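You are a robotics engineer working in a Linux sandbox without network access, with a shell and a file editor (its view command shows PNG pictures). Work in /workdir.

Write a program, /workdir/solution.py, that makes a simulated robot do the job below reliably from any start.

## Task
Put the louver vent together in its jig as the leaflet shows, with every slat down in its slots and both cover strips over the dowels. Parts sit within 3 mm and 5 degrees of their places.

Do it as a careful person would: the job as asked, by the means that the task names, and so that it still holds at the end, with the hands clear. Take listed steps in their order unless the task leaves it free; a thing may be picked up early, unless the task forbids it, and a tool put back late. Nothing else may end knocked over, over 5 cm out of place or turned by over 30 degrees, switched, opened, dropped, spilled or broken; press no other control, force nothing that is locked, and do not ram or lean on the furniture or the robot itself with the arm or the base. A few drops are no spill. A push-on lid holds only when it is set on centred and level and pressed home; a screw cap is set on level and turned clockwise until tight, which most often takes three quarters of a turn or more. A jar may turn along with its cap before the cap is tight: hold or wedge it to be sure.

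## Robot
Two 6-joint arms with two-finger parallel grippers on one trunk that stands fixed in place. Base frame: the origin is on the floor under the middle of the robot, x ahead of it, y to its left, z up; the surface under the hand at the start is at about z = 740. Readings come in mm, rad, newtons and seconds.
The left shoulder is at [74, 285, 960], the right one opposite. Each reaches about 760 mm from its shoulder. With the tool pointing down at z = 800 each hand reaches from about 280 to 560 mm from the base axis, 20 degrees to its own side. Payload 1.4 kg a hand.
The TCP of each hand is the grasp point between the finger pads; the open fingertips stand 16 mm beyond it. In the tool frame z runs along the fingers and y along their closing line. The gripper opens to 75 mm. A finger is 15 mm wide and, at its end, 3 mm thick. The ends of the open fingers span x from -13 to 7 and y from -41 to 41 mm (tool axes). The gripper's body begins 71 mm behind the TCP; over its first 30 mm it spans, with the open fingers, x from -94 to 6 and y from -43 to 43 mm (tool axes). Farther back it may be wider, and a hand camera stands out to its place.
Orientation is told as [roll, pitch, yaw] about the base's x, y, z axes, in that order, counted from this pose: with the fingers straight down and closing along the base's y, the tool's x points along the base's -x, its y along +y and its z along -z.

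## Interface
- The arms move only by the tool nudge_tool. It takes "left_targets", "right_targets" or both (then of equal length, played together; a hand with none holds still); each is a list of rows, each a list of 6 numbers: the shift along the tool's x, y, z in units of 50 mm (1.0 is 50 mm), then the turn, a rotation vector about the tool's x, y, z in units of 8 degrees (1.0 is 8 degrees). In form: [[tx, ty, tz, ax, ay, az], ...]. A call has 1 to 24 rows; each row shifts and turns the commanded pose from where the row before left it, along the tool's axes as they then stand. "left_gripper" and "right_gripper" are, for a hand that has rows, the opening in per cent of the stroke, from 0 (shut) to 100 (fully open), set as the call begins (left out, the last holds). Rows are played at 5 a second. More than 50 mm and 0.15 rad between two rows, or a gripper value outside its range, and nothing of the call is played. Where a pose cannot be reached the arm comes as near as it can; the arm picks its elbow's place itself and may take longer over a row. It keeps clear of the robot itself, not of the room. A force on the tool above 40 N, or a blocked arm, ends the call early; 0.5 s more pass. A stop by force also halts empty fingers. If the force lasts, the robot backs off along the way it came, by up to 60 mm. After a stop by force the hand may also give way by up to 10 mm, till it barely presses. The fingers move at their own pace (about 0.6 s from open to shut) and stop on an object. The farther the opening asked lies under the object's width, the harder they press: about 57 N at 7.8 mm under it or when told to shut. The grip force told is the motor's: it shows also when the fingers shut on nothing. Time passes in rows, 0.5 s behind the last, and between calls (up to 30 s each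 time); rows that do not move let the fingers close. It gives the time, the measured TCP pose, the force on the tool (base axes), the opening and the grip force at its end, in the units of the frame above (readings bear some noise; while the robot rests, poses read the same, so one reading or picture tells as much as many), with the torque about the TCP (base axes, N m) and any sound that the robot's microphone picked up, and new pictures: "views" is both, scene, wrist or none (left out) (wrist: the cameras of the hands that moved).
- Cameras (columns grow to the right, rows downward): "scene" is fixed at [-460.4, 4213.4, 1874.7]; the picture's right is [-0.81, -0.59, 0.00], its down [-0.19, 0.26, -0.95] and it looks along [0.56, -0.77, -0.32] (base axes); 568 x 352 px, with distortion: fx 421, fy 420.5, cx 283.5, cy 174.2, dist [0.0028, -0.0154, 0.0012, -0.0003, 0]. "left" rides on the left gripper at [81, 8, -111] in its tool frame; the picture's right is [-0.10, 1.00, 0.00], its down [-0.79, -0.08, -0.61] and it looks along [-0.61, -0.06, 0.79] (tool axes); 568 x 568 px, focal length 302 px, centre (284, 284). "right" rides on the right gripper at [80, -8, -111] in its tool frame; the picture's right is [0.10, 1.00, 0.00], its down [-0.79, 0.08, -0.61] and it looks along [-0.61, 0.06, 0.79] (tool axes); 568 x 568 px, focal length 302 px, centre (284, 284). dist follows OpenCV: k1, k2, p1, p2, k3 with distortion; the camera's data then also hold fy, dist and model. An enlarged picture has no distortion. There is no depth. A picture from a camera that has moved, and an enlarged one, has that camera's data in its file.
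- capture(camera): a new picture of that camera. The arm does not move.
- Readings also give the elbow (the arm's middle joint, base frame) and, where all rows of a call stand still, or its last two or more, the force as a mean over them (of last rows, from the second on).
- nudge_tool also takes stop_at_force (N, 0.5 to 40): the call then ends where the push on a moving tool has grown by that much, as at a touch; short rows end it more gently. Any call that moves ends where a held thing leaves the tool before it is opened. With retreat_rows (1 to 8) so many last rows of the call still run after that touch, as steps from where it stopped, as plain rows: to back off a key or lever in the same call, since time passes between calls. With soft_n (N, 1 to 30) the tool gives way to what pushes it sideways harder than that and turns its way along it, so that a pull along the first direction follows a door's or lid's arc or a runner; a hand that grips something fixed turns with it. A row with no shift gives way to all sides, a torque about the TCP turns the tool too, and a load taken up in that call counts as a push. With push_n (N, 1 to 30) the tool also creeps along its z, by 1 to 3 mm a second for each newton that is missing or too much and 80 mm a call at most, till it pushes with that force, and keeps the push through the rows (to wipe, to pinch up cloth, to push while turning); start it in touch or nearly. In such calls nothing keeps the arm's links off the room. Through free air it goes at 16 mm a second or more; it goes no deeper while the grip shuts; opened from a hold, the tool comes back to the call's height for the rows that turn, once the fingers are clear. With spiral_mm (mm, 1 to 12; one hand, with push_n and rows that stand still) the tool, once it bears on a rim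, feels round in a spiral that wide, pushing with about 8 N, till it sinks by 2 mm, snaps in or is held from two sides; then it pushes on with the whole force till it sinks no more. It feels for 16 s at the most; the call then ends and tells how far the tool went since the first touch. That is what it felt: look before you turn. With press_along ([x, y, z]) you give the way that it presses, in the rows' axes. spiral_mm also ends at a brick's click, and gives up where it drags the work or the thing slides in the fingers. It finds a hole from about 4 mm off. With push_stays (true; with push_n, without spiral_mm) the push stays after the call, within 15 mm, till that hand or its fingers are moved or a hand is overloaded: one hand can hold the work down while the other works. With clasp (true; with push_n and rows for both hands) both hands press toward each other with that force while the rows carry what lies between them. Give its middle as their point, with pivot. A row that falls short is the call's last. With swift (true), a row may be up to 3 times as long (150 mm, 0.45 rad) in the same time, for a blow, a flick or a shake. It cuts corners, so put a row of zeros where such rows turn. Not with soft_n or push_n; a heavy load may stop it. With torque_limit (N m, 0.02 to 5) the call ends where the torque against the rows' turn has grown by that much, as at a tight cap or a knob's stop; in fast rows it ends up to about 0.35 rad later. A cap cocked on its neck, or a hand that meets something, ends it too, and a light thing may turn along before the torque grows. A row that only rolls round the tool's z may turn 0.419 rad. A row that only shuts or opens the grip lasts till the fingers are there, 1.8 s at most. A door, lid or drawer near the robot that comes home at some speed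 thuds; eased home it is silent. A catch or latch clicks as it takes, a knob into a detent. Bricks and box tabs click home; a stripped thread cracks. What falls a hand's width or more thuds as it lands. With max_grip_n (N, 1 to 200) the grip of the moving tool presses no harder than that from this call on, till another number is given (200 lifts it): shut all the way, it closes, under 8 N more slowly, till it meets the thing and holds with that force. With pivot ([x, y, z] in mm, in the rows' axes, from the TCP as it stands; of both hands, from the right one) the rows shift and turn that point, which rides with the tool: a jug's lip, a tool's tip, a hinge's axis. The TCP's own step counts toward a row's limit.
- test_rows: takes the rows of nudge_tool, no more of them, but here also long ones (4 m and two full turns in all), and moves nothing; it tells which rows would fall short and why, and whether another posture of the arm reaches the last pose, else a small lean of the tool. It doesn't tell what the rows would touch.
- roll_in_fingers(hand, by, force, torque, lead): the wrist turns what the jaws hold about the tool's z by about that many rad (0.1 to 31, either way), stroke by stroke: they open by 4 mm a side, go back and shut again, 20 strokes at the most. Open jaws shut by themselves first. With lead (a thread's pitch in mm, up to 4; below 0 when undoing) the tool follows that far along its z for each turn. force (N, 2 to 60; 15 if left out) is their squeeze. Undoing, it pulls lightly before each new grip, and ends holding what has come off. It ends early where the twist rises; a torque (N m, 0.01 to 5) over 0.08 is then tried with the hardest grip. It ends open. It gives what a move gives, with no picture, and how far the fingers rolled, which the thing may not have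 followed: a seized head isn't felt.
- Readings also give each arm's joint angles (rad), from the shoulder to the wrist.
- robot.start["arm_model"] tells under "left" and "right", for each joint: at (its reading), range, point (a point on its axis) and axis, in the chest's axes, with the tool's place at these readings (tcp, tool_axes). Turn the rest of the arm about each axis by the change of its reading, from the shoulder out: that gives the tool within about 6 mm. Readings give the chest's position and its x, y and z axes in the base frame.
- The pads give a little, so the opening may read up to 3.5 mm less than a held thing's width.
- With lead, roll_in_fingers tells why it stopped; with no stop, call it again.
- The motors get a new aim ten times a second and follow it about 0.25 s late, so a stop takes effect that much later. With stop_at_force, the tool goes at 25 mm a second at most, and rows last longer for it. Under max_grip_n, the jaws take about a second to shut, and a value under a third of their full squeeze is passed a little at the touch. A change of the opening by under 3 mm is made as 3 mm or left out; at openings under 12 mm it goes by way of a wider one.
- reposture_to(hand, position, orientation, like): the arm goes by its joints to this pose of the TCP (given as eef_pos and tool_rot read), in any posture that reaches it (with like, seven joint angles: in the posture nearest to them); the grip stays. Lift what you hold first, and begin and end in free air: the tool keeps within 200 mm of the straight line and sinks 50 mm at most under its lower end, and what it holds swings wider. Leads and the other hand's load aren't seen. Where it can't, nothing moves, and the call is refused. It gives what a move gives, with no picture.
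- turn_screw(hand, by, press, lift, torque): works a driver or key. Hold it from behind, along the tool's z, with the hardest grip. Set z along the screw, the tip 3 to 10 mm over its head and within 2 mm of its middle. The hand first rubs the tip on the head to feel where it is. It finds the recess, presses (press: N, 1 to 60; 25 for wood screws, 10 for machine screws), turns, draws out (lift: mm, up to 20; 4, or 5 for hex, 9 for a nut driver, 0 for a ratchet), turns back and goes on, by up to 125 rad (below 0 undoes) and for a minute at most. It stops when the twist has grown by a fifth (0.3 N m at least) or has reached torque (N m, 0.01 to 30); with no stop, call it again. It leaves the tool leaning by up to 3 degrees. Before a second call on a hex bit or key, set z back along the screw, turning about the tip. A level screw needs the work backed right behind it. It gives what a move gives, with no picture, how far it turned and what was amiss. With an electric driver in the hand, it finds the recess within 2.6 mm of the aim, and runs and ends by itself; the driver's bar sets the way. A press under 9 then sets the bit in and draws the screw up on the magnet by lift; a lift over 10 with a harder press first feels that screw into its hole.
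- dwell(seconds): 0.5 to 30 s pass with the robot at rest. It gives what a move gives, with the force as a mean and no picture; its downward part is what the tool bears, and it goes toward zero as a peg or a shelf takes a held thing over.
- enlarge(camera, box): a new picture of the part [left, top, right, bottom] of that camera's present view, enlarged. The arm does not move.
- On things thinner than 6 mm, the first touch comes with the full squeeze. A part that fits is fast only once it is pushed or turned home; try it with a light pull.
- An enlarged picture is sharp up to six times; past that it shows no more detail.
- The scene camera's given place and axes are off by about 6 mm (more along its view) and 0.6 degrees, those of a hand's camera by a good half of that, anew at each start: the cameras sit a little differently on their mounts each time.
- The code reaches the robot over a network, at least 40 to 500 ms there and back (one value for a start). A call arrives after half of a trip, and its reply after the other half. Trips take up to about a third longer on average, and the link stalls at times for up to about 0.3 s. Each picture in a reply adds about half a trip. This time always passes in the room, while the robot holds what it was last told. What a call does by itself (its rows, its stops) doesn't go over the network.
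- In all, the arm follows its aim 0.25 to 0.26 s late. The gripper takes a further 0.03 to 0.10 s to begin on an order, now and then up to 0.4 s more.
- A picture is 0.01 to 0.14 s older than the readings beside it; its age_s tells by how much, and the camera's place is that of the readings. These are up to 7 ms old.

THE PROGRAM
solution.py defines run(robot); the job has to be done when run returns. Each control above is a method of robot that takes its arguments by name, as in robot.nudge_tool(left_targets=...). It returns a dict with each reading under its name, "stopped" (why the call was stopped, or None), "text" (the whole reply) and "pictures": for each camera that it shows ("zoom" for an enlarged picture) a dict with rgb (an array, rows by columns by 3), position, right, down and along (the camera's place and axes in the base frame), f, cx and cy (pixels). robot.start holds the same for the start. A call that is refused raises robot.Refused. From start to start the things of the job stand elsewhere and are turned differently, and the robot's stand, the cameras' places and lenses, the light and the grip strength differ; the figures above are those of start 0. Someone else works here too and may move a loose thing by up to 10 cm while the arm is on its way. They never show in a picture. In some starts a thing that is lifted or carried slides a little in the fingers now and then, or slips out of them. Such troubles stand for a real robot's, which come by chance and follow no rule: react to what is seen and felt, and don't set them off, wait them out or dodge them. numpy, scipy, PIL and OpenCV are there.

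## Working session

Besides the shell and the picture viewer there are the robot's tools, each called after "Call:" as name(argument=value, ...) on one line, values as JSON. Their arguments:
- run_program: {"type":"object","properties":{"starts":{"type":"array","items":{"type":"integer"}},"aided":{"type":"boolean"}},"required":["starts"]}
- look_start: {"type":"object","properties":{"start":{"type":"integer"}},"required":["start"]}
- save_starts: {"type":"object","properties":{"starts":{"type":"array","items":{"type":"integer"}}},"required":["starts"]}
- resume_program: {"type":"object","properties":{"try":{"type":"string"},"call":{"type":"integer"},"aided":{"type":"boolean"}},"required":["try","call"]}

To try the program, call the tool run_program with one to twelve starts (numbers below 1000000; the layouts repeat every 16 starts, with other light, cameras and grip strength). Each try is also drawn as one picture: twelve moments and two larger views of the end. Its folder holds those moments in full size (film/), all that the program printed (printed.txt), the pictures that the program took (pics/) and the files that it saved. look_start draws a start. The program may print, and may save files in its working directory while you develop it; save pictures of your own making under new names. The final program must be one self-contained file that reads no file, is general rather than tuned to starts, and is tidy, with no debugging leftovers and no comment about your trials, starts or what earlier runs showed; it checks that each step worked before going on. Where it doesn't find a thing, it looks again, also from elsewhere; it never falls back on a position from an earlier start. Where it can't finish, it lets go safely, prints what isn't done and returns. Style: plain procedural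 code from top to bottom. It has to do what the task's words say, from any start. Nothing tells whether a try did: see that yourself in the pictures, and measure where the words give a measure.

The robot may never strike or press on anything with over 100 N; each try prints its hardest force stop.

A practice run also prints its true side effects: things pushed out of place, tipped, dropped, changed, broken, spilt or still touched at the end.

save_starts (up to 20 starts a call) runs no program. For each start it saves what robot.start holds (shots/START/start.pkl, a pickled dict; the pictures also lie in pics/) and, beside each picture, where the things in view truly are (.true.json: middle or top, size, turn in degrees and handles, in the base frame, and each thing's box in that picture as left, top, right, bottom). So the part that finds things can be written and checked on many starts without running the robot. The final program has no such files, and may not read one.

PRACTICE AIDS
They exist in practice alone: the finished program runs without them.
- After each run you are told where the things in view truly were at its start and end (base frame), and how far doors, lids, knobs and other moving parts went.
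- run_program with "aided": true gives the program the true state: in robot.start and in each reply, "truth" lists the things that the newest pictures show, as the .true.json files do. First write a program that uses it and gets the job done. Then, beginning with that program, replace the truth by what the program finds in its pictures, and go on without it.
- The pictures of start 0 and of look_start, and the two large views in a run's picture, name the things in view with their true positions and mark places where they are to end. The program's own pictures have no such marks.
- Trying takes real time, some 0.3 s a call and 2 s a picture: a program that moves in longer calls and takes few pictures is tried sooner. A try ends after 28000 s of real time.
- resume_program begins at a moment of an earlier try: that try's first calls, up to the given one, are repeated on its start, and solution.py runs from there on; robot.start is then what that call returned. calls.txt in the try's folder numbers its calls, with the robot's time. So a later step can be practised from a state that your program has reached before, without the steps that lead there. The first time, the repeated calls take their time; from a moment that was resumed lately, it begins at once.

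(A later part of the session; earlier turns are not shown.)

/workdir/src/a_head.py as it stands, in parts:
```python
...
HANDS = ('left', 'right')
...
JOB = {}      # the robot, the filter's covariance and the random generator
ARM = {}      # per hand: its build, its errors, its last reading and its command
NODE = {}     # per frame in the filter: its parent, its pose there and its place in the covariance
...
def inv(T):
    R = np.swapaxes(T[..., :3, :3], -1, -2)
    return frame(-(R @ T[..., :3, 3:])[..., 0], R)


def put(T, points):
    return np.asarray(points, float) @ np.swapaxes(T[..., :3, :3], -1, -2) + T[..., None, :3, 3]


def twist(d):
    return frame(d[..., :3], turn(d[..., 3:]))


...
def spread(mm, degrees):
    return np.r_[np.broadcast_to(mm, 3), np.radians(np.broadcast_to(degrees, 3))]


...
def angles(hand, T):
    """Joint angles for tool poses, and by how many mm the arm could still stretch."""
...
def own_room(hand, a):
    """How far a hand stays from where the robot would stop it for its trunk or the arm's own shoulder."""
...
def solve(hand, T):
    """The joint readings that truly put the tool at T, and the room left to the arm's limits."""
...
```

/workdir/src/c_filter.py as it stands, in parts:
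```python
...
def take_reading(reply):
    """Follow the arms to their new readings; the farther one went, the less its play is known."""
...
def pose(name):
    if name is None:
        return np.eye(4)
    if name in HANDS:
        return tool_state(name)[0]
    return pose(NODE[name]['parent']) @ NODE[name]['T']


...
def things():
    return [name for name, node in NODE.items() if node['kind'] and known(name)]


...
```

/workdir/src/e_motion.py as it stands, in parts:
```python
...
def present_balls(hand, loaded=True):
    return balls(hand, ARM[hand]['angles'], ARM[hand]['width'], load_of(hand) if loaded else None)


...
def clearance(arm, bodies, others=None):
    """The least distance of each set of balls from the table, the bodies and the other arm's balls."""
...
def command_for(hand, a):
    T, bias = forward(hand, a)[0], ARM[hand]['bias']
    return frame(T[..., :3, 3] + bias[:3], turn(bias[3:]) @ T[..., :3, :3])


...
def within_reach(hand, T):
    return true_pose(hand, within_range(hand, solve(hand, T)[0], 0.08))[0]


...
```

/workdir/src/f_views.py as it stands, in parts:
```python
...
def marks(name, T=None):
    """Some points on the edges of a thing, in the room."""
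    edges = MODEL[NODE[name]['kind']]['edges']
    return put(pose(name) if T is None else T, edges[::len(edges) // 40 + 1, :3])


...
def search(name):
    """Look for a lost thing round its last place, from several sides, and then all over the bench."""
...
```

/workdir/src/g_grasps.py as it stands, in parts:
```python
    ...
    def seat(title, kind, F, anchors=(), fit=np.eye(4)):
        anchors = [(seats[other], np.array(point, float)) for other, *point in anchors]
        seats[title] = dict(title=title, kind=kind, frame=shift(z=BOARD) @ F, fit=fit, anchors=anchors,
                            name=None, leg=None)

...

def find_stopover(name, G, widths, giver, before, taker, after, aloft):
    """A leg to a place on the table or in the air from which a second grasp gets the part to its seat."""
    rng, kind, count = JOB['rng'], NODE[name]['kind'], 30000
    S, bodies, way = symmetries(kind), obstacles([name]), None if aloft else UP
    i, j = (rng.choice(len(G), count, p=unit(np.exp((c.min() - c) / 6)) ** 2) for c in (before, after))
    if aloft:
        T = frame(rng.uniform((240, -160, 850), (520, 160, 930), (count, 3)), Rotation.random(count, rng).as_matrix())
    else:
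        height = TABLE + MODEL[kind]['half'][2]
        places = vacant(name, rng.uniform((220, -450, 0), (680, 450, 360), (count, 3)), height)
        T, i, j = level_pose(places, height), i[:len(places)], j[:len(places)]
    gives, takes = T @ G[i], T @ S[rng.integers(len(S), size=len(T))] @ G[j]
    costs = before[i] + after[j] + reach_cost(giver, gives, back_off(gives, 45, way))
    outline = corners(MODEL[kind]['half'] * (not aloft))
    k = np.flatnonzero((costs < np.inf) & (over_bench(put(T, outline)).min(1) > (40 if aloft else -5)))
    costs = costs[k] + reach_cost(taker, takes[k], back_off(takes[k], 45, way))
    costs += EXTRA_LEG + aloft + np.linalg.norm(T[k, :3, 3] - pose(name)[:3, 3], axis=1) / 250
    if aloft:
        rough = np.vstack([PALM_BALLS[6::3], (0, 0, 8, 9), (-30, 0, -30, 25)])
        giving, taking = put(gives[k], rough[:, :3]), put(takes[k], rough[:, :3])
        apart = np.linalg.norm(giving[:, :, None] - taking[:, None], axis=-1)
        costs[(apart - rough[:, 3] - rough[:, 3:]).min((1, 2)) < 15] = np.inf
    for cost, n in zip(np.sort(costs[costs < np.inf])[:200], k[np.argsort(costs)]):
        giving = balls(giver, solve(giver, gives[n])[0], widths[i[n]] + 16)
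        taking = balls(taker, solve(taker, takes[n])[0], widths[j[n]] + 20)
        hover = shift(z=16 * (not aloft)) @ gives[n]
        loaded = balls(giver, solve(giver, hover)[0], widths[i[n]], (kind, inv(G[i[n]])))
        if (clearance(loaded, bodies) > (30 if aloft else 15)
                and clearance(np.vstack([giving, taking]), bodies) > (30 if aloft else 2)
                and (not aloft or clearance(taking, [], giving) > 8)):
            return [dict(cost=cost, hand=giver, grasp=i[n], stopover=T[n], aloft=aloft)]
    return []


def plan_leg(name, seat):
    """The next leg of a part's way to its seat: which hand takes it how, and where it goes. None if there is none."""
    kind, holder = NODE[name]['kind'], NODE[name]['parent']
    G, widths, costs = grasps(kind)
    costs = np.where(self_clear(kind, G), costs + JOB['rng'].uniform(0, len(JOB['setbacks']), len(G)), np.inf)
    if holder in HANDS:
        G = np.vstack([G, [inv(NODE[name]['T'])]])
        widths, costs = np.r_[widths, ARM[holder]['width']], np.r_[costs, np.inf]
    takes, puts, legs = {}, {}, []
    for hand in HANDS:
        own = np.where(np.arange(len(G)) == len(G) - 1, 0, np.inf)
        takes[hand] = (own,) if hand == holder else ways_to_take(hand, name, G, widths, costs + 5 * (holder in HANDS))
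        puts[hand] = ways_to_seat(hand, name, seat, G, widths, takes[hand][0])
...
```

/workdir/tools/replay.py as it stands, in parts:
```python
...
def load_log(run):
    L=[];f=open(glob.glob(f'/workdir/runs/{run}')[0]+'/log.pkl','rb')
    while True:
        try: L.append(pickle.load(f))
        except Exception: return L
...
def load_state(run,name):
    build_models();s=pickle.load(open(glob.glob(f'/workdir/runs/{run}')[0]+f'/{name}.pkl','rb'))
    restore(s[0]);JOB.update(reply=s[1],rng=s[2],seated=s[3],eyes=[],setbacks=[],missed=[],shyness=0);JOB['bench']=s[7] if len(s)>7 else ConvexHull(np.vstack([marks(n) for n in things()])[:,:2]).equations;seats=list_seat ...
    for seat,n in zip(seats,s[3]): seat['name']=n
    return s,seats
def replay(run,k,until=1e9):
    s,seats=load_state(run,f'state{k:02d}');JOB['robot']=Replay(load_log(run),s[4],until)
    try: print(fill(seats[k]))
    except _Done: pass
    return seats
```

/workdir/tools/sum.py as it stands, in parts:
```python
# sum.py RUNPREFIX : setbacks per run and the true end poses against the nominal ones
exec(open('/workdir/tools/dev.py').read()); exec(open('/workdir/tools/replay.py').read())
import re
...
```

```bash
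cd /workdir; cat > /tmp/a1.py <<'E'
exec(open('tools/dev.py').read()); exec(open('tools/replay.py').read())
s,seats=load_state('023_start305','sb0246');L=load_log('023_start305')
print([(n,pose(n)[:3,3].round().tolist()) for n in things() if NODE[n]['parent'] in('jig',None,'right') or n=='jig'])
print(s[6][0], s[6][1][1][:3,3] if len(s[6][1])>1 else None)
for c in (238,243,244,245,246):
    take_reading(L[c][2]);B=present_balls('right')
    print(c,pose('right')[:3,3],pose('rail 2')[:3,3],pose('rail 2')[:3,0], 'own',own_room('right',ARM['right']['angles']))
    r=[(n,round(float(clearance(B+ (0,0,0,0),[(pose(n),NODE[n]['kind'])])),1)) for n in things() if n!='rail 2'];print('   ',sorted(r,key=lambda x:x[1])[:3], (B[:,2]-B[:,3]).min(), np.argmin(B[:,2]-B[:,3]))
    print('   ',L[c][2]['text'][:300].replace('\n',' | '))
E
python3 /tmp/a1.py; ls runs/023_start305 | head -30; ls runs/023_start305/film
```

```text
[('jig', [367.0, 59.0, 740.0]), ('leaflet', [735.0, 48.0, 873.0]), ('comb', [296.0, -244.0, 750.0]), ('block', [271.0, -444.0, 751.0]), ('near stile', [266.0, 63.0, 771.0]), ('far stile', [468.0, 57.0, 771.0]), ('rail 1', [554.0, -321.0, 759.0]), ('rail 2', [555.0, 97.0, 761.0]), ('strip 1', [424.0, 456.0, 746.0]), ('strip 2', [520.0, 533.0, 746.0])]
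settle [551.6   77.73 790.99]
238 [527.7  103.04 780.97] [527.93 132.27 770.12] [0.05 1.   0.04] own 90.96843357907312
    [('jig', -1.8), ('leaflet', 6.7), ('comb', 6.7)] 746.7383301830525 131
    time_s: 543.0 | left_eef_pos: [169.1, 491.9, 967.1] | left_tool_rot: [-0.014, 0.171, 1.054] | left_wrist_force: [0.5, -0.2, 0.5] | left_mean force: [-0.03, -0.12, -0.16] | left_ft_torque: [-0.02, -0.01, 0.01] | left_width: 0.0 | left_grip_force: 37.3 | left_joint angles: [-1.061, 0.129, 0.0, 1.784, 1.401, 1.559, -0
243 [530.23 104.83 776.87] [530.38 134.33 766.79] [0.05 1.   0.06] own 86.43944238673612
    [('jig', -2.8), ('leaflet', 1.4), ('comb', 1.4)] 741.4307755157118 131
    time_s: 557.0 | left_eef_pos: [425.1, 163.8, 882.7] | left_tool_rot: [-0.141, -0.89, 0.115] | left_wrist_force: [-0.9, 0.4, 0.7] | left_ft_torque: [-0.02, 0.01, 0.0] | left_width: 0.0 | left_grip_force: 37.3 | left_joint angles: [0.442, 0.059, 0.0, 2.416, -0.195, 1.862, 0.354] | left_elbow: [92.0, 285.1, 1224.0] | ri
244 [551.73  80.84 769.41] [554.   109.54 757.43] [0.08 1.   0.  ] own 120.99116546501352
    [('jig', -1.9), ('leaflet', -1.9), ('comb', -1.9)] 738.0765275866684 154
    time_s: 561.0 | left_eef_pos: [425.0, 163.7, 882.6] | left_tool_rot: [-0.141, -0.89, 0.115] | left_wrist_force: [0.2, 0.2, -0.1] | left_ft_torque: [-0.03, 0.03, -0.03] | left_width: 0.0 | left_grip_force: 37.3 | left_joint angles: [0.442, 0.059, 0.0, 2.416, -0.195, 1.862, 0.354] | left_elbow: [92.0, 285.1, 1224.0] | 
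245 [553.41  74.27 771.87] [556.29 102.63 759.22] [ 0.1   0.99 -0.02] own 119.01359018383602
    [('jig', -1.2), ('leaflet', -1.2), ('comb', -1.2)] 738.8290737982968 158
    time_s: 564.7 | left_eef_pos: [424.9, 163.6, 882.5] | left_tool_rot: [-0.141, -0.89, 0.115] | left_wrist_force: [0.0, 0.2, 0.4] | left_ft_torque: [0.01, 0.03, -0.01] | left_width: 0.0 | left_grip_force: 37.4 | left_joint angles: [0.442, 0.059, 0.0, 2.416, -0.195, 1.862, 0.354] | left_elbow: [92.0, 285.1, 1224.0] | ri
246 [552.12  69.36 774.47] [554.99  97.46 761.25] [ 0.11  0.99 -0.04] own 113.24651941453766
    [('jig', -0.4), ('leaflet', -0.4), ('comb', -0.4)] 739.620690357633 135
    time_s: 568.3 | left_eef_pos: [424.7, 163.3, 882.5] | left_tool_rot: [-0.141, -0.89, 0.113] | left_wrist_force: [-0.1, 0.2, 0.0] | left_ft_torque: [-0.01, -0.02, -0.03] | left_width: 0.0 | left_grip_force: 37.5 | left_joint angles: [0.443, 0.059, 0.0, 2.416, -0.195, 1.862, 0.354] | left_elbow: [92.0, 285.1, 1224.0]
calls.txt
film
film.png
find0062.pkl
log.pkl
pics
printed.txt
sb0053.pkl
sb0134.pkl
sb0144.pkl
sb0230.pkl
sb0231.pkl
sb0232.pkl
sb0233.pkl
sb0234.pkl
sb0246.pkl
sb0255.pkl
sb0256.pkl
sb0257.pkl
sb0258.pkl
sb0259.pkl
sb0260.pkl
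sb0261.pkl
sb0262.pkl
sb0263.pkl
sb0269.pkl
solution.py
state00.pkl
state01.pkl
state02.pkl
00_0s.png
01_27s.png
02_52s.png
03_94s.png
04_126s.png
05_162s.png
06_206s.png
07_257s.png
08_321s.png
09_430s.png
10_533s.png
11_648s.png
```

```bash
cd /workdir; cat > /tmp/a2.py <<'E'
exec(open('tools/dev.py').read()); exec(open('tools/replay.py').read())
import sys
run,h,stop,lo,hi=sys.argv[1],sys.argv[2],*map(int,sys.argv[3:6])
L=load_log(run);load_state(run,'state00')
def rd(q):
    take_reading(q);return ARM[h]['read'].copy()
def dt(A,B): return np.r_[(A-B)[:3,3],np.degrees(Rotation.from_matrix(A[:3,:3]@B[:3,:3].T).as_rotvec())]
C=rd(L[0][2]);H=None
for c in range(1,hi+1):
    n,k,q=L[c];rows=k.get(h+'_targets')
    if not rows: continue
    R=rd(q);bad=q['stopped'] or 'out of reach' in q['text']
    if H is None:
        way=[]
        for r in rows: C=C@twist(np.array(r)*spread(50,8));way.append(C)
        if c==stop:
            print(c,q['stopped'],[l for l in q['text'].split('\n') if 'reach' in l],len(rows))
            for i,w in enumerate(way): print('   row',i+1,dt(w,R))
            H={'read':R,'all':C};H.update({f'row{i+1}':way[i] for i in map(int,sys.argv[6:])})
        elif bad: C=R
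        elif c>=lo: print(c,dt(C,R),R[:3,3])
    else:
        for key in H:
            for r in rows: H[key]=H[key]@twist(np.array(r)*spread(50,8))
        print(c,'BAD' if bad else '',R[:3,3],*[f'{key} {dt(H[key],R).round(1)}' for key in H])
E
python3 /tmp/a2.py 023_start305 right 230 205 278 10 11; grep -l "out of reach" runs/02[0-3]*/trace.txt | wc -l;  grep -h "out of reach" runs/02[0-3]*/trace.txt | cut -c1-220
```

```text
205 [ 2.79 -0.77  4.58  0.62 -0.6  -0.1 ] [ 435.7 -362.2  828.8]
207 [ 0.82  0.29  2.2   0.11 -0.3  -0.03] [ 439.4 -360.1  842.8]
211 [ 0.49  1.58 -1.82  0.04  0.18  0.18] [ 470.2 -344.6  847.2]
212 [-0.01  0.18 -1.42  0.09  0.15 -0.06] [ 470.7 -343.2  846.8]
215 [-0.49 -1.24  0.07  0.12 -0.25 -0.23] [ 437.9 -361.1  842.7]
216 [ 0.11 -0.34  0.37  0.16 -0.35 -0.14] [ 437.3 -362.   842.4]
217 [ 0.63 -0.34  0.51  0.24 -0.21  0.15] [ 438.6 -362.1  803.5]
218 [-0.44 -0.14  0.47  0.19 -0.15  0.11] [ 437.4 -363.6  799.3]
219 [ 0.57 -1.38 -0.16  0.06 -0.05 -0.07] [ 435.7 -362.3  769.9]
220 [ 0.37 -1.18 -0.16  0.06 -0.05 -0.07] [ 435.9 -362.5  769.9]
221 [ 2.21  0.14  4.99  0.64 -0.55 -0.22] [ 433.7 -362.8  793.4]
222 [ 3.04 -0.2   6.51  0.55 -0.86 -0.18] [ 433.  -362.4  833.9]
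228 [ 2.62  1.35  6.38  0.71 -1.08  0.09] [514.7 -96.1 915.5]
229 [ 1.79  0.81  4.85  0.2  -1.18 -0.29] [422.3 114.2 864.6]
230 None ["right hand out of reach, approached as far as the arm can: row 12 (row 12: the arm would meet the robot's body; short by 13.0 mm and 0.017 rad)"] 15
   row 1 [ 69.06 -53.58  47.91   1.54  10.11   3.51]
   row 2 [ 62.23 -46.2   47.32   1.31   8.4    2.57]
   row 3 [ 55.19 -38.96  46.92   1.17   6.6    1.7 ]
   row 4 [ 47.95 -31.84  46.69   1.11   4.73   0.92]
   row 5 [ 40.51 -24.86  46.65   1.13   2.78   0.22]
   row 6 [ 32.85 -18.02  46.79   1.25   0.77  -0.39]
   row 7 [ 24.53 -11.29  44.85   1.38  -0.91  -0.78]
   row 8 [11.73 -5.2  22.16  0.82  1.    0.09]
   row 9 [-1.61 -0.29 -0.44  0.2   2.9   0.89]
   row 10 [-15.42   3.42 -22.91  -0.47   4.78   1.63]
   row 11 [-26.04   5.4  -39.65  -1.     6.19   2.15]
   row 12 [-33.24   6.34 -50.76  -1.37   7.12   2.47]
   row 13 [-36.87   6.69 -56.29  -1.56   7.59   2.62]
   row 14 [-36.87   6.69 -56.29  -1.56   7.59   2.62]
   row 15 [-36.87   6.69 -56.29  -1.56   7.59   2.62]
236  [356.  171.2 828.8] read [16.9 -6.4 36.8  1.5 -3.9 -1.8] all [-13.8   2.7 -22.8  -0.1   3.7   0.7] row11 [-4.   0.8 -5.6  0.5  2.3  0.3] row12 [-10.5   2.2 -17.1   0.1   3.2   0.6]
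237  [486.9 157.6 839.3] read [ 21.2 -16.3  40.1  -0.2  -5.9  -2.1] all [ -7.9  -0.8 -37.1  -1.7   1.6   0.6] row11 [  1.7  -3.9 -16.6  -1.2   0.3   0.1] row12 [ -4.7  -1.7 -30.3  -1.6   1.2   0.4]
238  [515.2 125.2 789.8] read [ 24.  -26.   30.7  -2.3  -5.2  -3.2] all [-11.1 -10.8 -49.   -3.9   2.3  -0.4] row11 [ -0.4 -13.6 -28.4  -3.3   0.9  -0.9] row12 [ -7.5 -11.7 -42.2  -3.7   1.8  -0.5]
243  [517.6 127.  785.9] read [ 23.1 -26.7  13.6  -3.7  -5.7  -3.3] all [-14.9 -12.2 -66.2  -5.3   1.8  -0.3] row11 [ -3.6 -14.7 -45.6  -4.7   0.4  -0.9] row12 [-11.1 -12.9 -59.3  -5.1   1.3  -0.5]
244  [540.4 103.8 777.9] read [ 23.3 -30.1  34.6  -3.6  -4.7  -4.6] all [-11.9 -14.1 -47.6  -5.3   2.7  -1.6] row11 [ -1.1 -16.9 -26.7  -4.7   1.4  -2.2] row12 [ -8.2 -14.9 -40.7  -5.1   2.3  -1.8]
245  [542.4  97.3 780.1] read [ 21.3 -25.6  45.2  -2.3  -4.9  -3.7] all [-12.1  -9.2 -37.2  -4.    2.6  -0.9] row11 [ -1.6 -12.2 -16.2  -3.4   1.2  -1.4] row12 [ -8.6 -10.1 -30.2  -3.8   2.2  -1.1]
246  [541.3  92.3 782.4] read [ 21.3 -18.8  54.3  -0.5  -5.8  -3. ] all [-10.7  -2.1 -28.1  -2.1   1.7  -0.3] row11 [-0.5 -5.2 -7.  -1.6  0.3 -0.8] row12 [ -7.3  -3.  -21.1  -1.9   1.2  -0.4]
248  [537.7  88.8 777.5] read [ 14.7 -26.7  40.7  -1.5  -2.4  -3.4] all [-19.1 -11.  -39.8  -3.2   5.1  -0.7] row11 [ -8.6 -13.9 -19.2  -2.6   3.8  -1.2] row12 [-15.5 -11.9 -33.   -3.    4.7  -0.8]
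252  [537.8  89.3 775.1] read [ 14.2 -26.4  22.7  -2.6  -2.4  -3.4] all [-22.4 -11.4 -57.6  -4.3   5.1  -0.6] row11 [-11.3 -14.  -37.1  -3.7   3.7  -1.1] row12 [-18.7 -12.1 -50.8  -4.1   4.6  -0.7]
253  [548.5  64.  779.2] read [ 17.6 -27.4  40.8  -2.8  -3.9  -4.4] all [-14.9 -11.  -41.   -4.6   3.6  -1.5] row11 [ -4.6 -13.9 -20.3  -4.    2.2  -2. ] row12 [-11.4 -11.9 -34.1  -4.4   3.1  -1.7]
254  [549.9  58.3 782.2] read [ 18.3 -22.3  48.7  -1.6  -4.8  -3.6] all [-12.8  -5.5 -33.4  -3.3   2.7  -0.8] row11 [ -2.8  -8.6 -12.6  -2.7   1.3  -1.3] row12 [ -9.4  -6.4 -26.5  -3.1   2.2  -1. ]
255  [550.2  56.3 784.9] read [ 19.2 -17.5  55.1  -0.2  -5.7  -2.9] all [-10.8  -0.3 -27.3  -1.8   1.8  -0.2] row11 [-1.  -3.5 -6.4 -1.2  0.4 -0.7] row12 [ -7.5  -1.3 -20.4  -1.6   1.4  -0.3]
267  [532.5  46.3 775.1] read [  9.4 -27.9  38.3  -2.1  -1.7  -3.5] all [-22.8 -12.8 -39.7  -3.8   5.8  -0.8] row11 [-12.6 -15.5 -19.8  -3.2   4.4  -1.3] row12 [-19.4 -13.6 -33.1  -3.6   5.3  -0.9]
268  [528.7  40.  766.7] read [ 13.2 -21.6  46.7  -1.3  -3.   -2.9] all [-19.   -6.5 -31.3  -3.    4.5  -0.2] row11 [ -8.8  -9.2 -11.4  -2.4   3.1  -0.7] row12 [-15.6  -7.3 -24.7  -2.8   4.   -0.3]
269  [528.   37.8 766.3] read [ 13.9 -19.4  47.1  -0.9  -3.7  -2.8] all [-18.3  -4.3 -30.9  -2.6   3.8  -0. ] row11 [ -8.1  -7.  -11.   -2.    2.4  -0.5] row12 [-14.9  -5.1 -24.3  -2.4   3.4  -0.2]
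272  [522.1  54.3 773. ] read [ 20.2 -17.5  55.9  -0.9  -5.6  -3.1] all [-10.9  -1.9 -22.7  -2.5   1.9  -0.3] row11 [-0.9 -4.7 -2.6 -2.   0.5 -0.8] row12 [ -7.6  -2.7 -16.   -2.4   1.5  -0.5]
273  [527.3  59.8 765.5] read [ 15.  -22.2   9.6  -3.5  -4.3  -2.9] all [-23.2  -8.2 -68.6  -5.2   3.2   0. ] row11 [-11.9 -10.5 -48.6  -4.6   1.8  -0.5] row12 [-19.4  -8.9 -62.   -5.    2.8  -0.2]
274  [529.   59.2 764.6] read [ 13.3 -21.6  10.5  -3.8  -3.9  -3.2] all [-24.9  -7.6 -67.7  -5.5   3.5  -0.3] row11 [-13.6  -9.9 -47.7  -4.9   2.2  -0.9] row12 [-21.1  -8.3 -61.1  -5.3   3.1  -0.5]
275  [521.6  48.7 778.1] read [ 20.8 -12.   61.    1.   -6.5  -2.3] all [ -8.9   4.  -17.8  -0.5   1.1   0.3] row11 [ 0.9  1.   2.4  0.  -0.3 -0.2] row12 [ -5.6   3.  -11.1  -0.3   0.6   0.2]
276  [ 417.7 -442.   879.5] read [-8.5 -9.  38.2  1.  -6.4 -2.5] all [ -3.5   4.2 -11.9  -0.6   1.2   0.1] row11 [-0.5  1.   1.1 -0.  -0.2 -0.3] row12 [-2.5  3.2 -7.6 -0.4  0.8 -0. ]
277  [ 203.2 -503.1  949.6] read [-16.5  -1.5  12.7   0.8  -6.2  -2.4] all [-0.9  3.3 -7.1 -0.8  1.4  0.3] row11 [-0.2  1.3  0.1 -0.2  0.  -0.2] row12 [-0.6  2.7 -4.7 -0.6  0.9  0.1]
10
[715]   TEXT right hand out of reach, approached as far as the arm can: row 4 (row 4: the arm would meet the robot's body; short by 3.0 mm and 0.0 rad)
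[717]   TEXT right hand out of reach, approached as far as the arm can: row 1 (row 1: the arm would meet the robot's body; short by 5.0 mm and 0.0 rad)
[420]   TEXT left hand out of reach, approached as far as the arm can: row 24 (row 24: the arm would meet the other arm; short by 15.0 mm and 0.017 rad)
[135]   TEXT right hand out of reach, approached as far as the arm can: row 2 (row 2: the arm would meet the other arm; short by 5.0 mm and 0.017 rad)
[137]   TEXT right hand out of reach, approached as far as the arm can: row 2 (row 2: the arm would meet the other arm; short by 5.0 mm and 0.052 rad)
[139]   TEXT right hand out of reach, approached as far as the arm can: row 2 (row 2: the arm would meet the other arm; short by 5.0 mm and 0.052 rad)
[141]   TEXT right hand out of reach, approached as far as the arm can: row 1 (row 1: the arm would meet the other arm; short by 3.0 mm and 0.017 rad)
[143]   TEXT right hand out of reach, approached as far as the arm can: row 2 (row 2: the arm would meet the other arm; short by 6.0 mm and 0.052 rad)
[145]   TEXT right hand out of reach, approached as far as the arm can: row 2 (row 2: the arm would meet the other arm; short by 5.0 mm and 0.017 rad)
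[147]   TEXT right hand out of reach, approached as far as the arm can: row 2 (row 2: the arm would meet the other arm; short by 6.0 mm and 0.017 rad)
[149]   TEXT right hand out of reach, approached as far as the arm can: row 1 (row 1: the arm would meet the other arm; short by 3.0 mm and 0.017 rad)
[151]   TEXT right hand out of reach, approached as far as the arm can: row 1 (row 1: the arm would meet the other arm; short by 3.0 mm and 0.017 rad)
[153]   TEXT right hand out of reach, approached as far as the arm can: row 2 (row 2: the arm would meet the other arm; short by 4.0 mm and 0.017 rad)
[829]   TEXT right hand out of reach, approached as far as the arm can: row 7 (row 7: the arm can't take that pose from this posture; short by 7.0 mm and 0.035 rad)
[1207]   TEXT right hand out of reach, approached as far as the arm can: row 17 (row 17: the arm would meet the robot's body; short by 5.0 mm and 0.087 rad)
[624]   TEXT left hand out of reach, approached as far as the arm can: row 4 (row 4: the arm would meet the robot's body; short by 3.0 mm and 0.052 rad)
[631]   TEXT left hand out of reach, approached as far as the arm can: row 2 (row 2: the arm would meet the robot's body; short by 4.0 mm and 0.052 rad)
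[633]   TEXT left hand out of reach, approached as far as the arm can: row 1 (row 1: the arm would meet the robot's body; short by 11.0 mm and 0.087 rad)
[635]   TEXT left hand out of reach, approached as far as the arm can: row 1 (row 1: the arm would meet the robot's body; short by 10.0 mm and 0.105 rad)
[637]   TEXT left hand out of reach, approached as far as the arm can: row 1 (row 1: the arm would meet the robot's body; short by 11.0 mm and 0.105 rad)
[639]   TEXT left hand out of reach, approached as far as the arm can: row 1 (row 1: the arm would meet the robot's body; short by 7.0 mm and 0.07 rad)
[641]   TEXT left hand out of reach, approached as far as the arm can: row 1 (row 1: the arm would meet the robot's body; short by 12.0 mm and 0.105 rad)
[643]   TEXT left hand out of reach, approached as far as the arm can: row 1 (row 1: the arm would meet the robot's body; short by 7.0 mm and 0.07 rad)
[645]   TEXT left hand out of reach, approached as far as the arm can: row 1 (row 1: the arm would meet the robot's body; short by 12.0 mm and 0.105 rad)
[647]   TEXT left hand out of reach, approached as far as the arm can: row 1 (row 1: the arm would meet the robot's body; short by 6.0 mm and 0.07 rad)
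[649]   TEXT left hand out of reach, approached as far as the arm can: row 1 (row 1: the arm would meet the robot's body; short by 9.0 mm and 0.105 rad)
[651]   TEXT left hand out of reach, approached as far as the arm can: row 1 (row 1: the arm would meet the robot's body; short by 9.0 mm and 0.105 rad)
[653]   TEXT left hand out of reach, approached as far as the arm can: row 1 (row 1: the arm would meet the robot's body; short by 10.0 mm and 0.105 rad)
[655]   TEXT left hand out of reach, approached as far as the arm can: row 1 (row 1: the arm would meet the robot's body; short by 7.0 mm and 0.07 rad)
[659]   TEXT left hand out of reach, approached as far as the arm can: row 1 (row 1: the arm would meet the robot's body; short by 8.0 mm and 0.105 rad)
[661]   TEXT left hand out of reach, approached as far as the arm can: row 1 (row 1: the arm would meet the robot's body; short by 9.0 mm and 0.105 rad)
[293]   TEXT left hand out of reach, approached as far as the arm can: row 11 (row 11: the arm would meet the other arm; short by 10.0 mm and 0.035 rad)
[295]   TEXT left hand out of reach, approached as far as the arm can: row 2 (row 2: the arm would meet the other arm; short by 5.0 mm and 0.0 rad)
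[323]   TEXT left hand out of reach, approached as far as the arm can: row 9 (row 9: joint 4, 6 at its end (1 is at the shoulder); short by 9.0 mm and 0.017 rad)
[720]   TEXT right hand out of reach, approached as far as the arm can: row 6 (row 6: joint 6 at its end (1 is at the shoulder); short by 3.0 mm and 0.105 rad)
[824]   TEXT right hand out of reach, approached as far as the arm can: row 4 (row 4: the arm would meet the robot's body; short by 3.0 mm and 0.0 rad)
[230]   TEXT right hand out of reach, approached as far as the arm can: row 12 (row 12: the arm would meet the robot's body; short by 13.0 mm and 0.017 rad)
[550]   TEXT left hand out of reach, approached as far as the arm can: row 2 (row 2: the arm would meet the robot's body; short by 5.0 mm and 0.017 rad)
[564]   TEXT left hand out of reach, approached as far as the arm can: row 2 (row 2: the arm would meet the robot's body; short by 3.0 mm and 0.017 rad)
[566]   TEXT left hand out of reach, approached as far as the arm can: row 1 (row 1: the arm would meet the robot's body; short by 8.0 mm and 0.035 rad)
[567]   TEXT left hand out of reach, approached as far as the arm can: row 1 (row 1: the arm would meet the robot's body; short by 4.0 mm and 0.017 rad)
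[569]   TEXT left hand out of reach, approached as far as the arm can: row 1 (row 1: the arm would meet the robot's body; short by 7.0 mm and 0.035 rad)
```

```bash
cd /workdir; cat > /tmp/a1.py <<'E'
exec(open('tools/dev.py').read()); exec(open('tools/replay.py').read())
s,seats=load_state('023_start305','sb0230');L=load_log('023_start305')
n,a,k=s[6];h,T=a[:2];print(n,T,a[2:],k)
print('solve',solve(h,T),'within',within_reach(h,T)[:3,3],solve(h,within_reach(h,T)))
print(ARM[h]['low'],ARM[h]['high'],ARM[h]['bias'],ARM[h]['angles'],ARM[h]['errors'])
g=solve(h,within_reach(h,T))[0];print('cmd',command_for(h,g)[:3,3],'re-angles',angles(h,command_for(h,g)))
print('pose',pose(h)[:3,3],pose('rail 2')[:3,3])
B=present_balls(h)
print(sorted([(round(float(clearance(B,[(pose(n),NODE[n]['kind'])])),1),n) for n in things() if n!='rail 2'])[:4])
print(B[:13])
for c in (229,230,231): print(L[c][2]['text'].replace('\n',' | '))
E
python3 /tmp/a1.py
```

```text
go [[ -0.7    0.03   0.71 346.69]
 [  0.01   1.    -0.02 213.07]
 [ -0.71  -0.01  -0.7  828.85]
 [  0.     0.     0.     1.  ]] (None, False) {}
solve (array([ 1.24, -0.19, -0.  ,  1.39, -0.72,  1.2 ]), np.float64(-5.460393846287843)) within [328.08 160.44 757.41] (array([ 1.24, -0.19,  0.26,  1.39, -0.72,  1.2 ]), np.float64(-11.190275622122442))
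[-2.58 -3.11 -0.21 -1.3  -1.54 -2.06] [3.02 0.49 2.81 1.78 1.54 2.06] [-0.01 -0.22  0.48  0.   -0.    0.  ] [ 1.2  -0.31  0.33  1.36 -0.84  1.19] [-0.02  0.   -0.    0.03 -0.   -0.09  0.    0.    0.    0.01  0.02 -0.  ]
cmd [311.58 182.81 764.57] re-angles (array([ 1.24, -0.21,  0.3 ,  1.37, -0.72,  1.2 ]), np.float64(5.869823168520725))
pose [363.2  153.69 813.66] [392.43 148.85 803.11]
[(-2.1, 'far stile'), (3.0, 'near stile'), (21.9, 'jig'), (37.0, 'block')]
[[  71.06 -280.75  960.41   48.  ]
 [  95.35 -222.45  979.54   48.  ]
 [ 119.64 -164.15  998.68   48.  ]
 [ 143.93 -105.86 1017.81   48.  ]
 [ 168.22  -47.56 1036.94   48.  ]
 [ 168.22  -47.56 1036.94   48.  ]
 [ 192.84   10.44 1034.54   48.  ]
 [ 217.47   68.44 1032.13   48.  ]
 [ 242.09  126.44 1029.72   48.  ]
 [ 266.71  184.44 1027.31   48.  ]
 [ 254.67  152.05  947.92   48.  ]
 [ 271.95  193.15  954.04   48.  ]
 [ 289.24  234.24  960.16   48.  ]]
time_s: 521.5 | left_eef_pos: [169.3, 492.1, 967.1] | left_tool_rot: [-0.012, 0.171, 1.054] | left_wrist_force: [1.1, 0.6, 0.5] | left_ft_torque: [0.0, 0.02, 0.0] | left_width: 0.0 | left_grip_force: 37.6 | left_joint angles: [-1.061, 0.129, 0.0, 1.782, 1.4, 1.559, -0.007] | left_elbow: [86.1, 347.2, 1222.0] | right_eef_pos: [422.3, 114.2, 864.6] | right_tool_rot: [-0.101, -0.621, 0.044] | right_wrist_force: [0.3, 0.0, -0.7] | right_ft_torque: [0.02, 0.04, 0.0] | right_width: 37.5 | right_grip_force: 57.2 | right_joint angles: [0.958, 1.042, 0.0, 0.764, 1.011, 2.119, 0.855] | right_elbow: [202.0, -97.0, 1093.1] | right joints allow a turn about the tool's z of: [1.222, -0.698] | chest position: [-0.2, 0.1, 960.0] | chest axes: [[1.0, 0.0, 0.0], [0.0, 1.0, 0.0], [0.0, 0.0, 1.0]]
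time_s: 524.5 | left_eef_pos: [169.2, 492.1, 967.1] | left_tool_rot: [-0.012, 0.171, 1.054] | left_wrist_force: [0.7, 0.4, -0.5] | left_ft_torque: [-0.03, 0.06, 0.03] | left_width: 0.0 | left_grip_force: 37.3 | left_joint angles: [-1.061, 0.129, 0.0, 1.782, 1.4, 1.559, -0.007] | left_elbow: [86.1, 347.2, 1222.0] | right_eef_pos: [348.4, 176.1, 820.8] | right_tool_rot: [-0.145, -0.846, -0.01] | right_wrist_force: [1.7, -2.2, 8.7] | right_ft_torque: [0.07, 0.21, -0.2] | right_width: 37.5 | right_grip_force: 56.6 | right_joint angles: [1.201, 1.26, 0.0, 0.571, 1.121, 2.41, 1.19] | right_elbow: [157.9, -47.0, 1041.0] | right hand out of reach, approached as far as the arm can: row 12 (row 12: the arm would meet the robot's body; short by 13.0 mm and 0.017 rad) | right joints allow a turn about the tool's z of: [0.873, -0.175] | chest position: [-0.2, -0.0, 960.0] | chest axes: [[1.0, 0.0, 0.0], [0.0, 1.0, 0.0001], [0.0, -0.0001, 1.0]]
time_s: 525.7 | left_eef_pos: [169.2, 492.1, 967.1] | left_tool_rot: [-0.012, 0.171, 1.054] | left_wrist_force: [1.6, 1.2, -0.2] | left_mean force: [0.28, 0.41, 0.23] | left_ft_torque: [-0.02, -0.04, 0.01] | left_width: 0.0 | left_grip_force: 37.2 | left_joint angles: [-1.061, 0.129, 0.0, 1.782, 1.4, 1.559, -0.007] | left_elbow: [86.1, 347.2, 1222.0] | right_eef_pos: [348.4, 176.1, 821.0] | right_tool_rot: [-0.145, -0.846, -0.01] | right_wrist_force: [0.3, -1.6, 8.8] | right_mean force: [2.04, -1.48, 8.33] | right_ft_torque: [0.07, 0.13, -0.24] | right_width: 37.5 | right_grip_force: 56.8 | right_joint angles: [1.201, 1.26, 0.0, 0.571, 1.121, 2.41, 1.19] | right_elbow: [157.9, -47.0, 1041.0] | chest position: [-0.3, -0.0, 960.0] | chest axes: [[1.0, 0.0, 0.0001], [0.0, 1.0, 0.0001], [-0.0001, -0.0001, 1.0]]
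```

```bash
cd /workdir; cat > /tmp/a3.py <<'E'
exec(open('tools/dev.py').read()); exec(open('tools/replay.py').read())
import re
def dt(A,B): return np.r_[(A-B)[:3,3],np.degrees(Rotation.from_matrix(A[:3,:3]@B[:3,:3].T).as_rotvec())]
for path in sorted(glob.glob('runs/02[0-3]_*')):
    tr=open(path+'/trace.txt').read()
    if 'out of reach' not in tr and 'STOPPED' not in tr: continue
    run=path[5:];L=load_log(run)
    try: load_state(run,'state00')
    except Exception as e: print(run,e);continue
    for h in HANDS:
        def rd(q): take_reading(q);return ARM[h]['read'].copy()
        C=rd(L[0][2]);H=None;first=True
        for c in range(1,len(L)):
            n,k,q=L[c];rows=k.get(h+'_targets')
            if not rows: continue
            R=rd(q);bad=q['stopped'] or 'out of reach' in q['text']
            if H is None:
                way=[C]
                for r in rows: C=C@twist(np.array(r)*spread(50,8));way.append(C)
                if bad:
                    m=re.search(r'\(row (\d+): (.*); short by ([\d.]+)',q['text'])
                    H={'read':R};res={'read':[]}
                    if m:
                        i=int(m[1]);H.update(prev=way[i-1],row=way[i]);res.update(prev=[],row=[])
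                    head=(run,h,c,str(q['stopped'])[:40],m and m[0][:70])
            else:
                for key in H:
                    for r in rows: H[key]=H[key]@twist(np.array(r)*spread(50,8))
                    if not bad: res[key].append(dt(H[key],R))
                if bad or len(res['read'])>=40:
                    if len(res['read'])>8: print(*head,len(res['read']),*[f"\n      {key} {np.median(v,0).round(1)}" for key,v in res.items()])
                    break
E
python3 /tmp/a3.py
```

```text
020_start105 left 420 None (row 24: the arm would meet the other arm; short by 15.0 40 
      read [-0.5  1.1 -0.8  0.1 -0.1  0.1] 
      prev [ 2.9  0.3  0.8  0.1 -0.1  0.1] 
      row [-11.4   0.4  -2.1   1.   -0.1  -0. ]
021_start107 right 153 stopped in row 10 (right hand): the held None 40 
      read [ 0.4 -0.4  1.9  0.1 -0.1 -0. ]
021_start108 left 71 stopped in row 3 (left hand): the held t None 40 
      read [-0.  -0.1  0.9 -0.1 -0.1  0.1]
021_start109 right 464 stopped in row 1 (right hand): the held  None 40 
      read [-0.5  0.2  0.3 -0.1 -0.1 -0.1]
021_start111 left 1507 stopped in row 7 (left hand): the held t None 40 
      read [ 1.6  0.2  0.5  0.1 -0.3  0. ]
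022_start212 left 518 stopped in row 20 (left hand): the held  None 40 
      read [-0.2 -0.2  0.3 -0.1 -0.2  0.1]
022_start218 left 847 stopped in row 8 (left hand): the held t None 40 
      read [ 0.7 -0.   0.6  0.  -0.1  0.1]
022_start221 right 734 stopped in row 3 (right hand): the held  None 40 
      read [ 0.8 -0.5  0.9  0.2 -0.1 -0.1]
022_start223 left 143 stopped in row 6 (left hand): the held t None 40 
      read [-0.2 -0.4  0.6 -0.1 -0.1  0. ]
023_start304 left 97 stopped in row 10 (left hand): the held  None 40 
      read [ 0.4 -0.5  2.4 -0.1 -0.2  0. ]
023_start304 right 188 stopped in row 9 (right hand): the held  None 40 
      read [-0.4  0.9  0.8  0.2 -0.2 -0. ]
023_start312 right 218 stopped in row 5 (right hand): the held  None 40 
      read [ 0.7  0.7  0.6 -0.  -0.3 -0. ]
023_start317 left 168 stopped in row 3 (left hand): the held t None 40 
      read [ 1.1 -0.5  2.2 -0.2 -0.3  0.1]
023_start319 left 478 stopped in row 6 (left hand): the held t None 40 
      read [ 0.3 -1.4 -0.5  0.2 -0.   0.1]
```

```bash
cd /workdir; cat > /tmp/a1.py <<'E'
exec(open('tools/dev.py').read()); exec(open('tools/replay.py').read())
import inspect
src=inspect.getsource(find_stopover) if 0 else open('src/g_grasps.py').read().split('def find_stopover')[1].split('def plan_leg')[0]
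src='def find_stopover'+src
src=src.replace("    costs = costs[k] + reach","    print('  ',giver,taker,aloft,'n',len(T),'giver ok',(costs<np.inf).sum(),'bench',len(k),end=' ')\n    costs = costs[k] + reach").replace("    for cost, n in zip","    print('both',(costs<np.inf).sum());W=[]\n    for cost, n in zip").replace("        if (clearance(loaded","        W.append((clearance(loaded,bodies),clearance(giving,bodies),clearance(taking,bodies),clearance(taking,[],giving)))\n        if (clearance(loaded").replace("    return []","    print('     none',np.max(W,0) if W else '',np.median(W,0) if W else '');return []")
exec(src)
for run,sb in (('023_start317','sb0359'),('023_start305','sb0231')):
    s,seats=load_state(run,sb);seat=seats[len(s[3])];print(run,seat['title'],pose('jig')[:3,3],ARM['right']['links'],NODE['rail 2']['T'],[(n,pose(n)[:3,3].round().tolist()) for n in things() if NODE[n]['parent']=='jig'])
    JOB['setbacks']=[0]*3
    for i in range(2): leg=plan_leg('rail 2',seat);print(leg and leg['cost'])
E
python3 /tmp/a1.py;  awk -F'[][]' '$2>=294 && $2<=358' runs/023_start317/trace.txt | cut -c1-200
```

```text
023_start317 right rail [503.42 123.54 740.  ] [264.04 252.15  73.97] [[ -1.    -0.01  -0.04 -17.4 ]
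 [ -0.     1.    -0.03   0.29]
 [  0.04  -0.03  -1.    33.93]
 [  0.     0.     0.     1.  ]] [('leaflet', [878.0, 120.0, 873.0]), ('comb', [441.0, -181.0, 750.0]), ('block', [484.0, -387.0, 751.0]), ('near stile', [402.0, 123.0, 771.0]), ('far stile', [604.0, 124.0, 771.0]), ('rail 1', [503.0, 273.0, 771.0]), ('strip 1', [561.0, 583.0, 746.0]), ('strip 2', [560.0, 509.0, 746.0])]
   right left True n 30000 giver ok 3035 bench 1572 both 0
     none  
   right left False n 4801 giver ok 852 bench 49 both 0
     none  
   right right False n 4543 giver ok 794 bench 64 both 32
     none [  14.24   12.99   15.74 -112.49] [   0.93   -1.74   -3.78 -115.39]
None
   right left True n 30000 giver ok 3049 bench 1556 both 0
     none  
   right left False n 4717 giver ok 803 bench 65 both 0
     none  
   right right False n 4645 giver ok 795 bench 60 both 24
     none [  14.63   14.71    3.52 -113.05] [  -1.37   -0.39   -3.69 -115.31]
None
023_start305 left rail [366.83  58.98 740.  ] [263.96 252.22  73.97] [[ -0.7   -0.01  -0.71 -11.7 ]
 [ -0.     1.    -0.01   0.05]
 [  0.71  -0.    -0.7   29.2 ]
 [  0.     0.     0.     1.  ]] [('leaflet', [735.0, 48.0, 873.0]), ('comb', [296.0, -244.0, 750.0]), ('block', [271.0, -444.0, 751.0]), ('near stile', [266.0, 63.0, 771.0]), ('far stile', [468.0, 56.0, 771.0]), ('rail 1', [554.0, -321.0, 759.0]), ('strip 1', [424.0, 456.0, 746.0]), ('strip 2', [520.0, 533.0, 746.0])]
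2.950069067162598
2.950069067162598
[294] LEG rail 2 right cost 6.1 tip [-16.1   0.   -1.5] z [0.21, 0.0, -0.98] open 66 askew 30 lift 0.0 rel 54
[297]   refit rail 2 True v [76] moved [-0.   0.5 -0.5  0.1 -0.   0.1] tally [48, 52, 14, 15]
[300]   settle r 3 [-0.8  0.6 -0.6 -0.  -0.2  0.1]
[302]   grip r 0 -> 37.2 49.7N
[306]   refit rail 2 True v [77] moved [ -1.5   0.2 -16.8   1.2  -1.    0.3] tally [44, 60, 3, 5]
[307] LEG rail 2 right cost 0.6 tip [-14.3   0.2  15.5] z [0.19, -0.02, -0.98] lift 0.0 rel 53
[310]   settle r 2 [ 2.1 -0.5  1.9  0.1  0.5 -0.2]
[315]   refit rail 2 True v [78, 79] moved [ 2.8  0.3 -0.8  1.   0.5  0. ] tally [59, 76, 15, 26] [47, 60, 3, 6]
[318]   settle r 3 [ 0.6 -0.4  0.3  0.1  0.2 -0.1]
[320]   off [-1.3 -1.  15.8 -1.3 -0.6 17.6] F [0.6, -0.7, 0.3]
[321]   off [-1.9 -1.  12.2 -1.9  0.3 14. ] F [-0.6, -0.3, -1.1]
[322]   off [-1.4 -0.4  7.1 -1.4  0.9 11.1] F [-0.1, -0.5, 2.2]
[323]   off [-1.2 -0.2  7.5 -1.2  1.2 10.1] F [-1.1, -1.1, 2.9]
[324]   off [-0.8 -0.2  7.4 -0.8  0.8  8.8] F [-1.0, -0.6, 5.2]
[325]   off [-0.8  0.4  5.7 -0.8  1.1  8.7] F [-1.5, -1.2, 9.8]
[330]   refit rail 2 True v [80, 81] moved [ 1.7 -0.1  1.3 -0.3 -4.5 -0.2] tally [46, 66, 20, 25] [46, 58, 3, 6]
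[330]   off [-4.1  0.9 -0.3 -3.1  1.7 22.5] F [1.1, 0.5, 1.2]
[331] SETBACK in put_in : the rail 2 did not go in
[332] LEG rail 2 right cost 3.5 tip [-17.7   0.1  16.3] z [0.12, -0.03, -0.99] lift 1.0 rel 53
[334]   settle r 1 [ 1.  -0.8  1.8  0.3  0.   0.3]
[340]   refit rail 2 True v [83, 84] moved [ 0.1  0.1  0.1  0.1  0.2 -0. ] tally [66, 82, 14, 18] [42, 59, 3, 6]
[343]   settle r 3 [-0.5  0.1  0.9  0.1  0.1  0. ]
[345]   off [-1.6 -2.4 16.8 -1.6 -1.5 18.9] F [0.2, 0.8, 0.3]
[346]   off [ 0.  -1.2 13.   0.  -0.4 13. ] F [-0.5, -0.3, -0.8]
[347]   off [0.7 0.2 7.  0.7 0.7 9.6] F [-2.7, -1.3, 3.6]
[348]   off [0.1 1.4 8.2 0.1 1.  8.8] F [-0.2, 0.1, 3.2]
[349]   off [0.2 0.4 6.9 0.2 0.4 9. ] F [1.6, 0.2, 6.6]
[350]   off [0.  1.6 5.4 0.  1.7 8.2] F [-1.9, -0.5, 10.2]
[356]   refit rail 2 True v [86, 87] moved [ 1.6 -0.1  0.6 -0.3 -4.8  0. ] tally [62, 76, 16, 22] [34, 44, 6, 8]
[356]   off [-3.8 -0.8 -0.4 -2.7  1.5 22.1] F [0.0, -0.7, -0.5]
[357] SETBACK in put_in : the rail 2 did not go in
[358] SETBACK in next_leg : no way to take it was found
```

```bash
cd /workdir; python3 - <<'E'
import cv2,numpy as np,glob
ims=[]
for r in ('305','317','304','314'):
    f=sorted(glob.glob(f'runs/023_start{r}/film/*.png'))[0];im=cv2.imread(f);print(f,im.shape);ims.append(cv2.resize(im,(700,int(700*im.shape[0]/im.shape[1]))))
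cv2.imwrite('view/a.jpg',np.vstack([np.hstack(ims[:2]),np.hstack(ims[2:])]))
E
cat > /tmp/a4.py <<'E'
exec(open('tools/dev.py').read()); exec(open('tools/replay.py').read())
for path in sorted(glob.glob('runs/02[23]_*'))[:24]:
    load_state(path[5:],'state00');J=pose('jig');P=np.vstack([marks(n) for n in things()]);Q=put(inv(J),P)
    print(path[5:],J[:2,3].round(),round(np.degrees(np.arctan2(J[1,0],J[0,0])),1),Q[:,:2].min(0).round(),Q[:,:2].max(0).round())
E
python3 /tmp/a4.py
```

```text
runs/023_start305/film/00_0s.png (400, 640, 3)
runs/023_start317/film/00_0s.png (400, 640, 3)
runs/023_start304/film/00_0s.png (400, 640, 3)
runs/023_start314/film/00_0s.png (400, 640, 3)
022_start208 [455. 118.] 0.0 [-171. -571.] [475. 518.]
022_start210 [453.  79.] 0.9 [-182. -505.] [485. 558.]
022_start211 [518.  62.] -1.0 [-172. -572.] [482. 575.]
022_start212 [517. 126.] 0.7 [-179. -564.] [470. 529.]
022_start214 [464. 121.] -0.1 [-176. -534.] [474. 508.]
022_start215 [357. 118.] -0.2 [-166. -551.] [478. 563.]
022_start217 [405.  30.] 1.3 [-174. -558.] [473. 527.]
022_start218 [508. 128.] 0.8 [-170. -549.] [471. 503.]
022_start219 [409.  81.] 1.6 [-163. -522.] [482. 595.]
022_start220 [352. 119.] -0.0 [-172. -571.] [467. 537.]
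022_start221 [504. 123.] 0.2 [-178. -557.] [491. 485.]
022_start223 [352. 118.] -0.1 [-177. -546.] [457. 484.]
023_start304 [454. 119.] 0.1 [-171. -571.] [474. 516.]
023_start305 [368.  58.] -2.0 [-178. -557.] [502. 516.]
023_start306 [452.  79.] 0.9 [-182. -505.] [484. 558.]
023_start307 [518.  63.] -0.9 [-172. -572.] [482. 574.]
023_start308 [518. 125.] 0.6 [-180. -565.] [470. 530.]
023_start309 [455.  80.] 1.3 [-183. -547.] [472. 513.]
023_start311 [357. 119.] -0.2 [-166. -550.] [478. 561.]
023_start312 [355.  77.] 1.2 [-180. -527.] [418. 551.]
023_start314 [508. 128.] 0.9 [-170. -548.] [470. 504.]
023_start317 [504. 124.] 0.3 [-178. -557.] [491. 486.]
023_start318 [355.  69.] -0.1 [-179. -492.] [475. 523.]
023_start319 [352. 119.] -0.1 [-177. -547.] [457. 484.]
```

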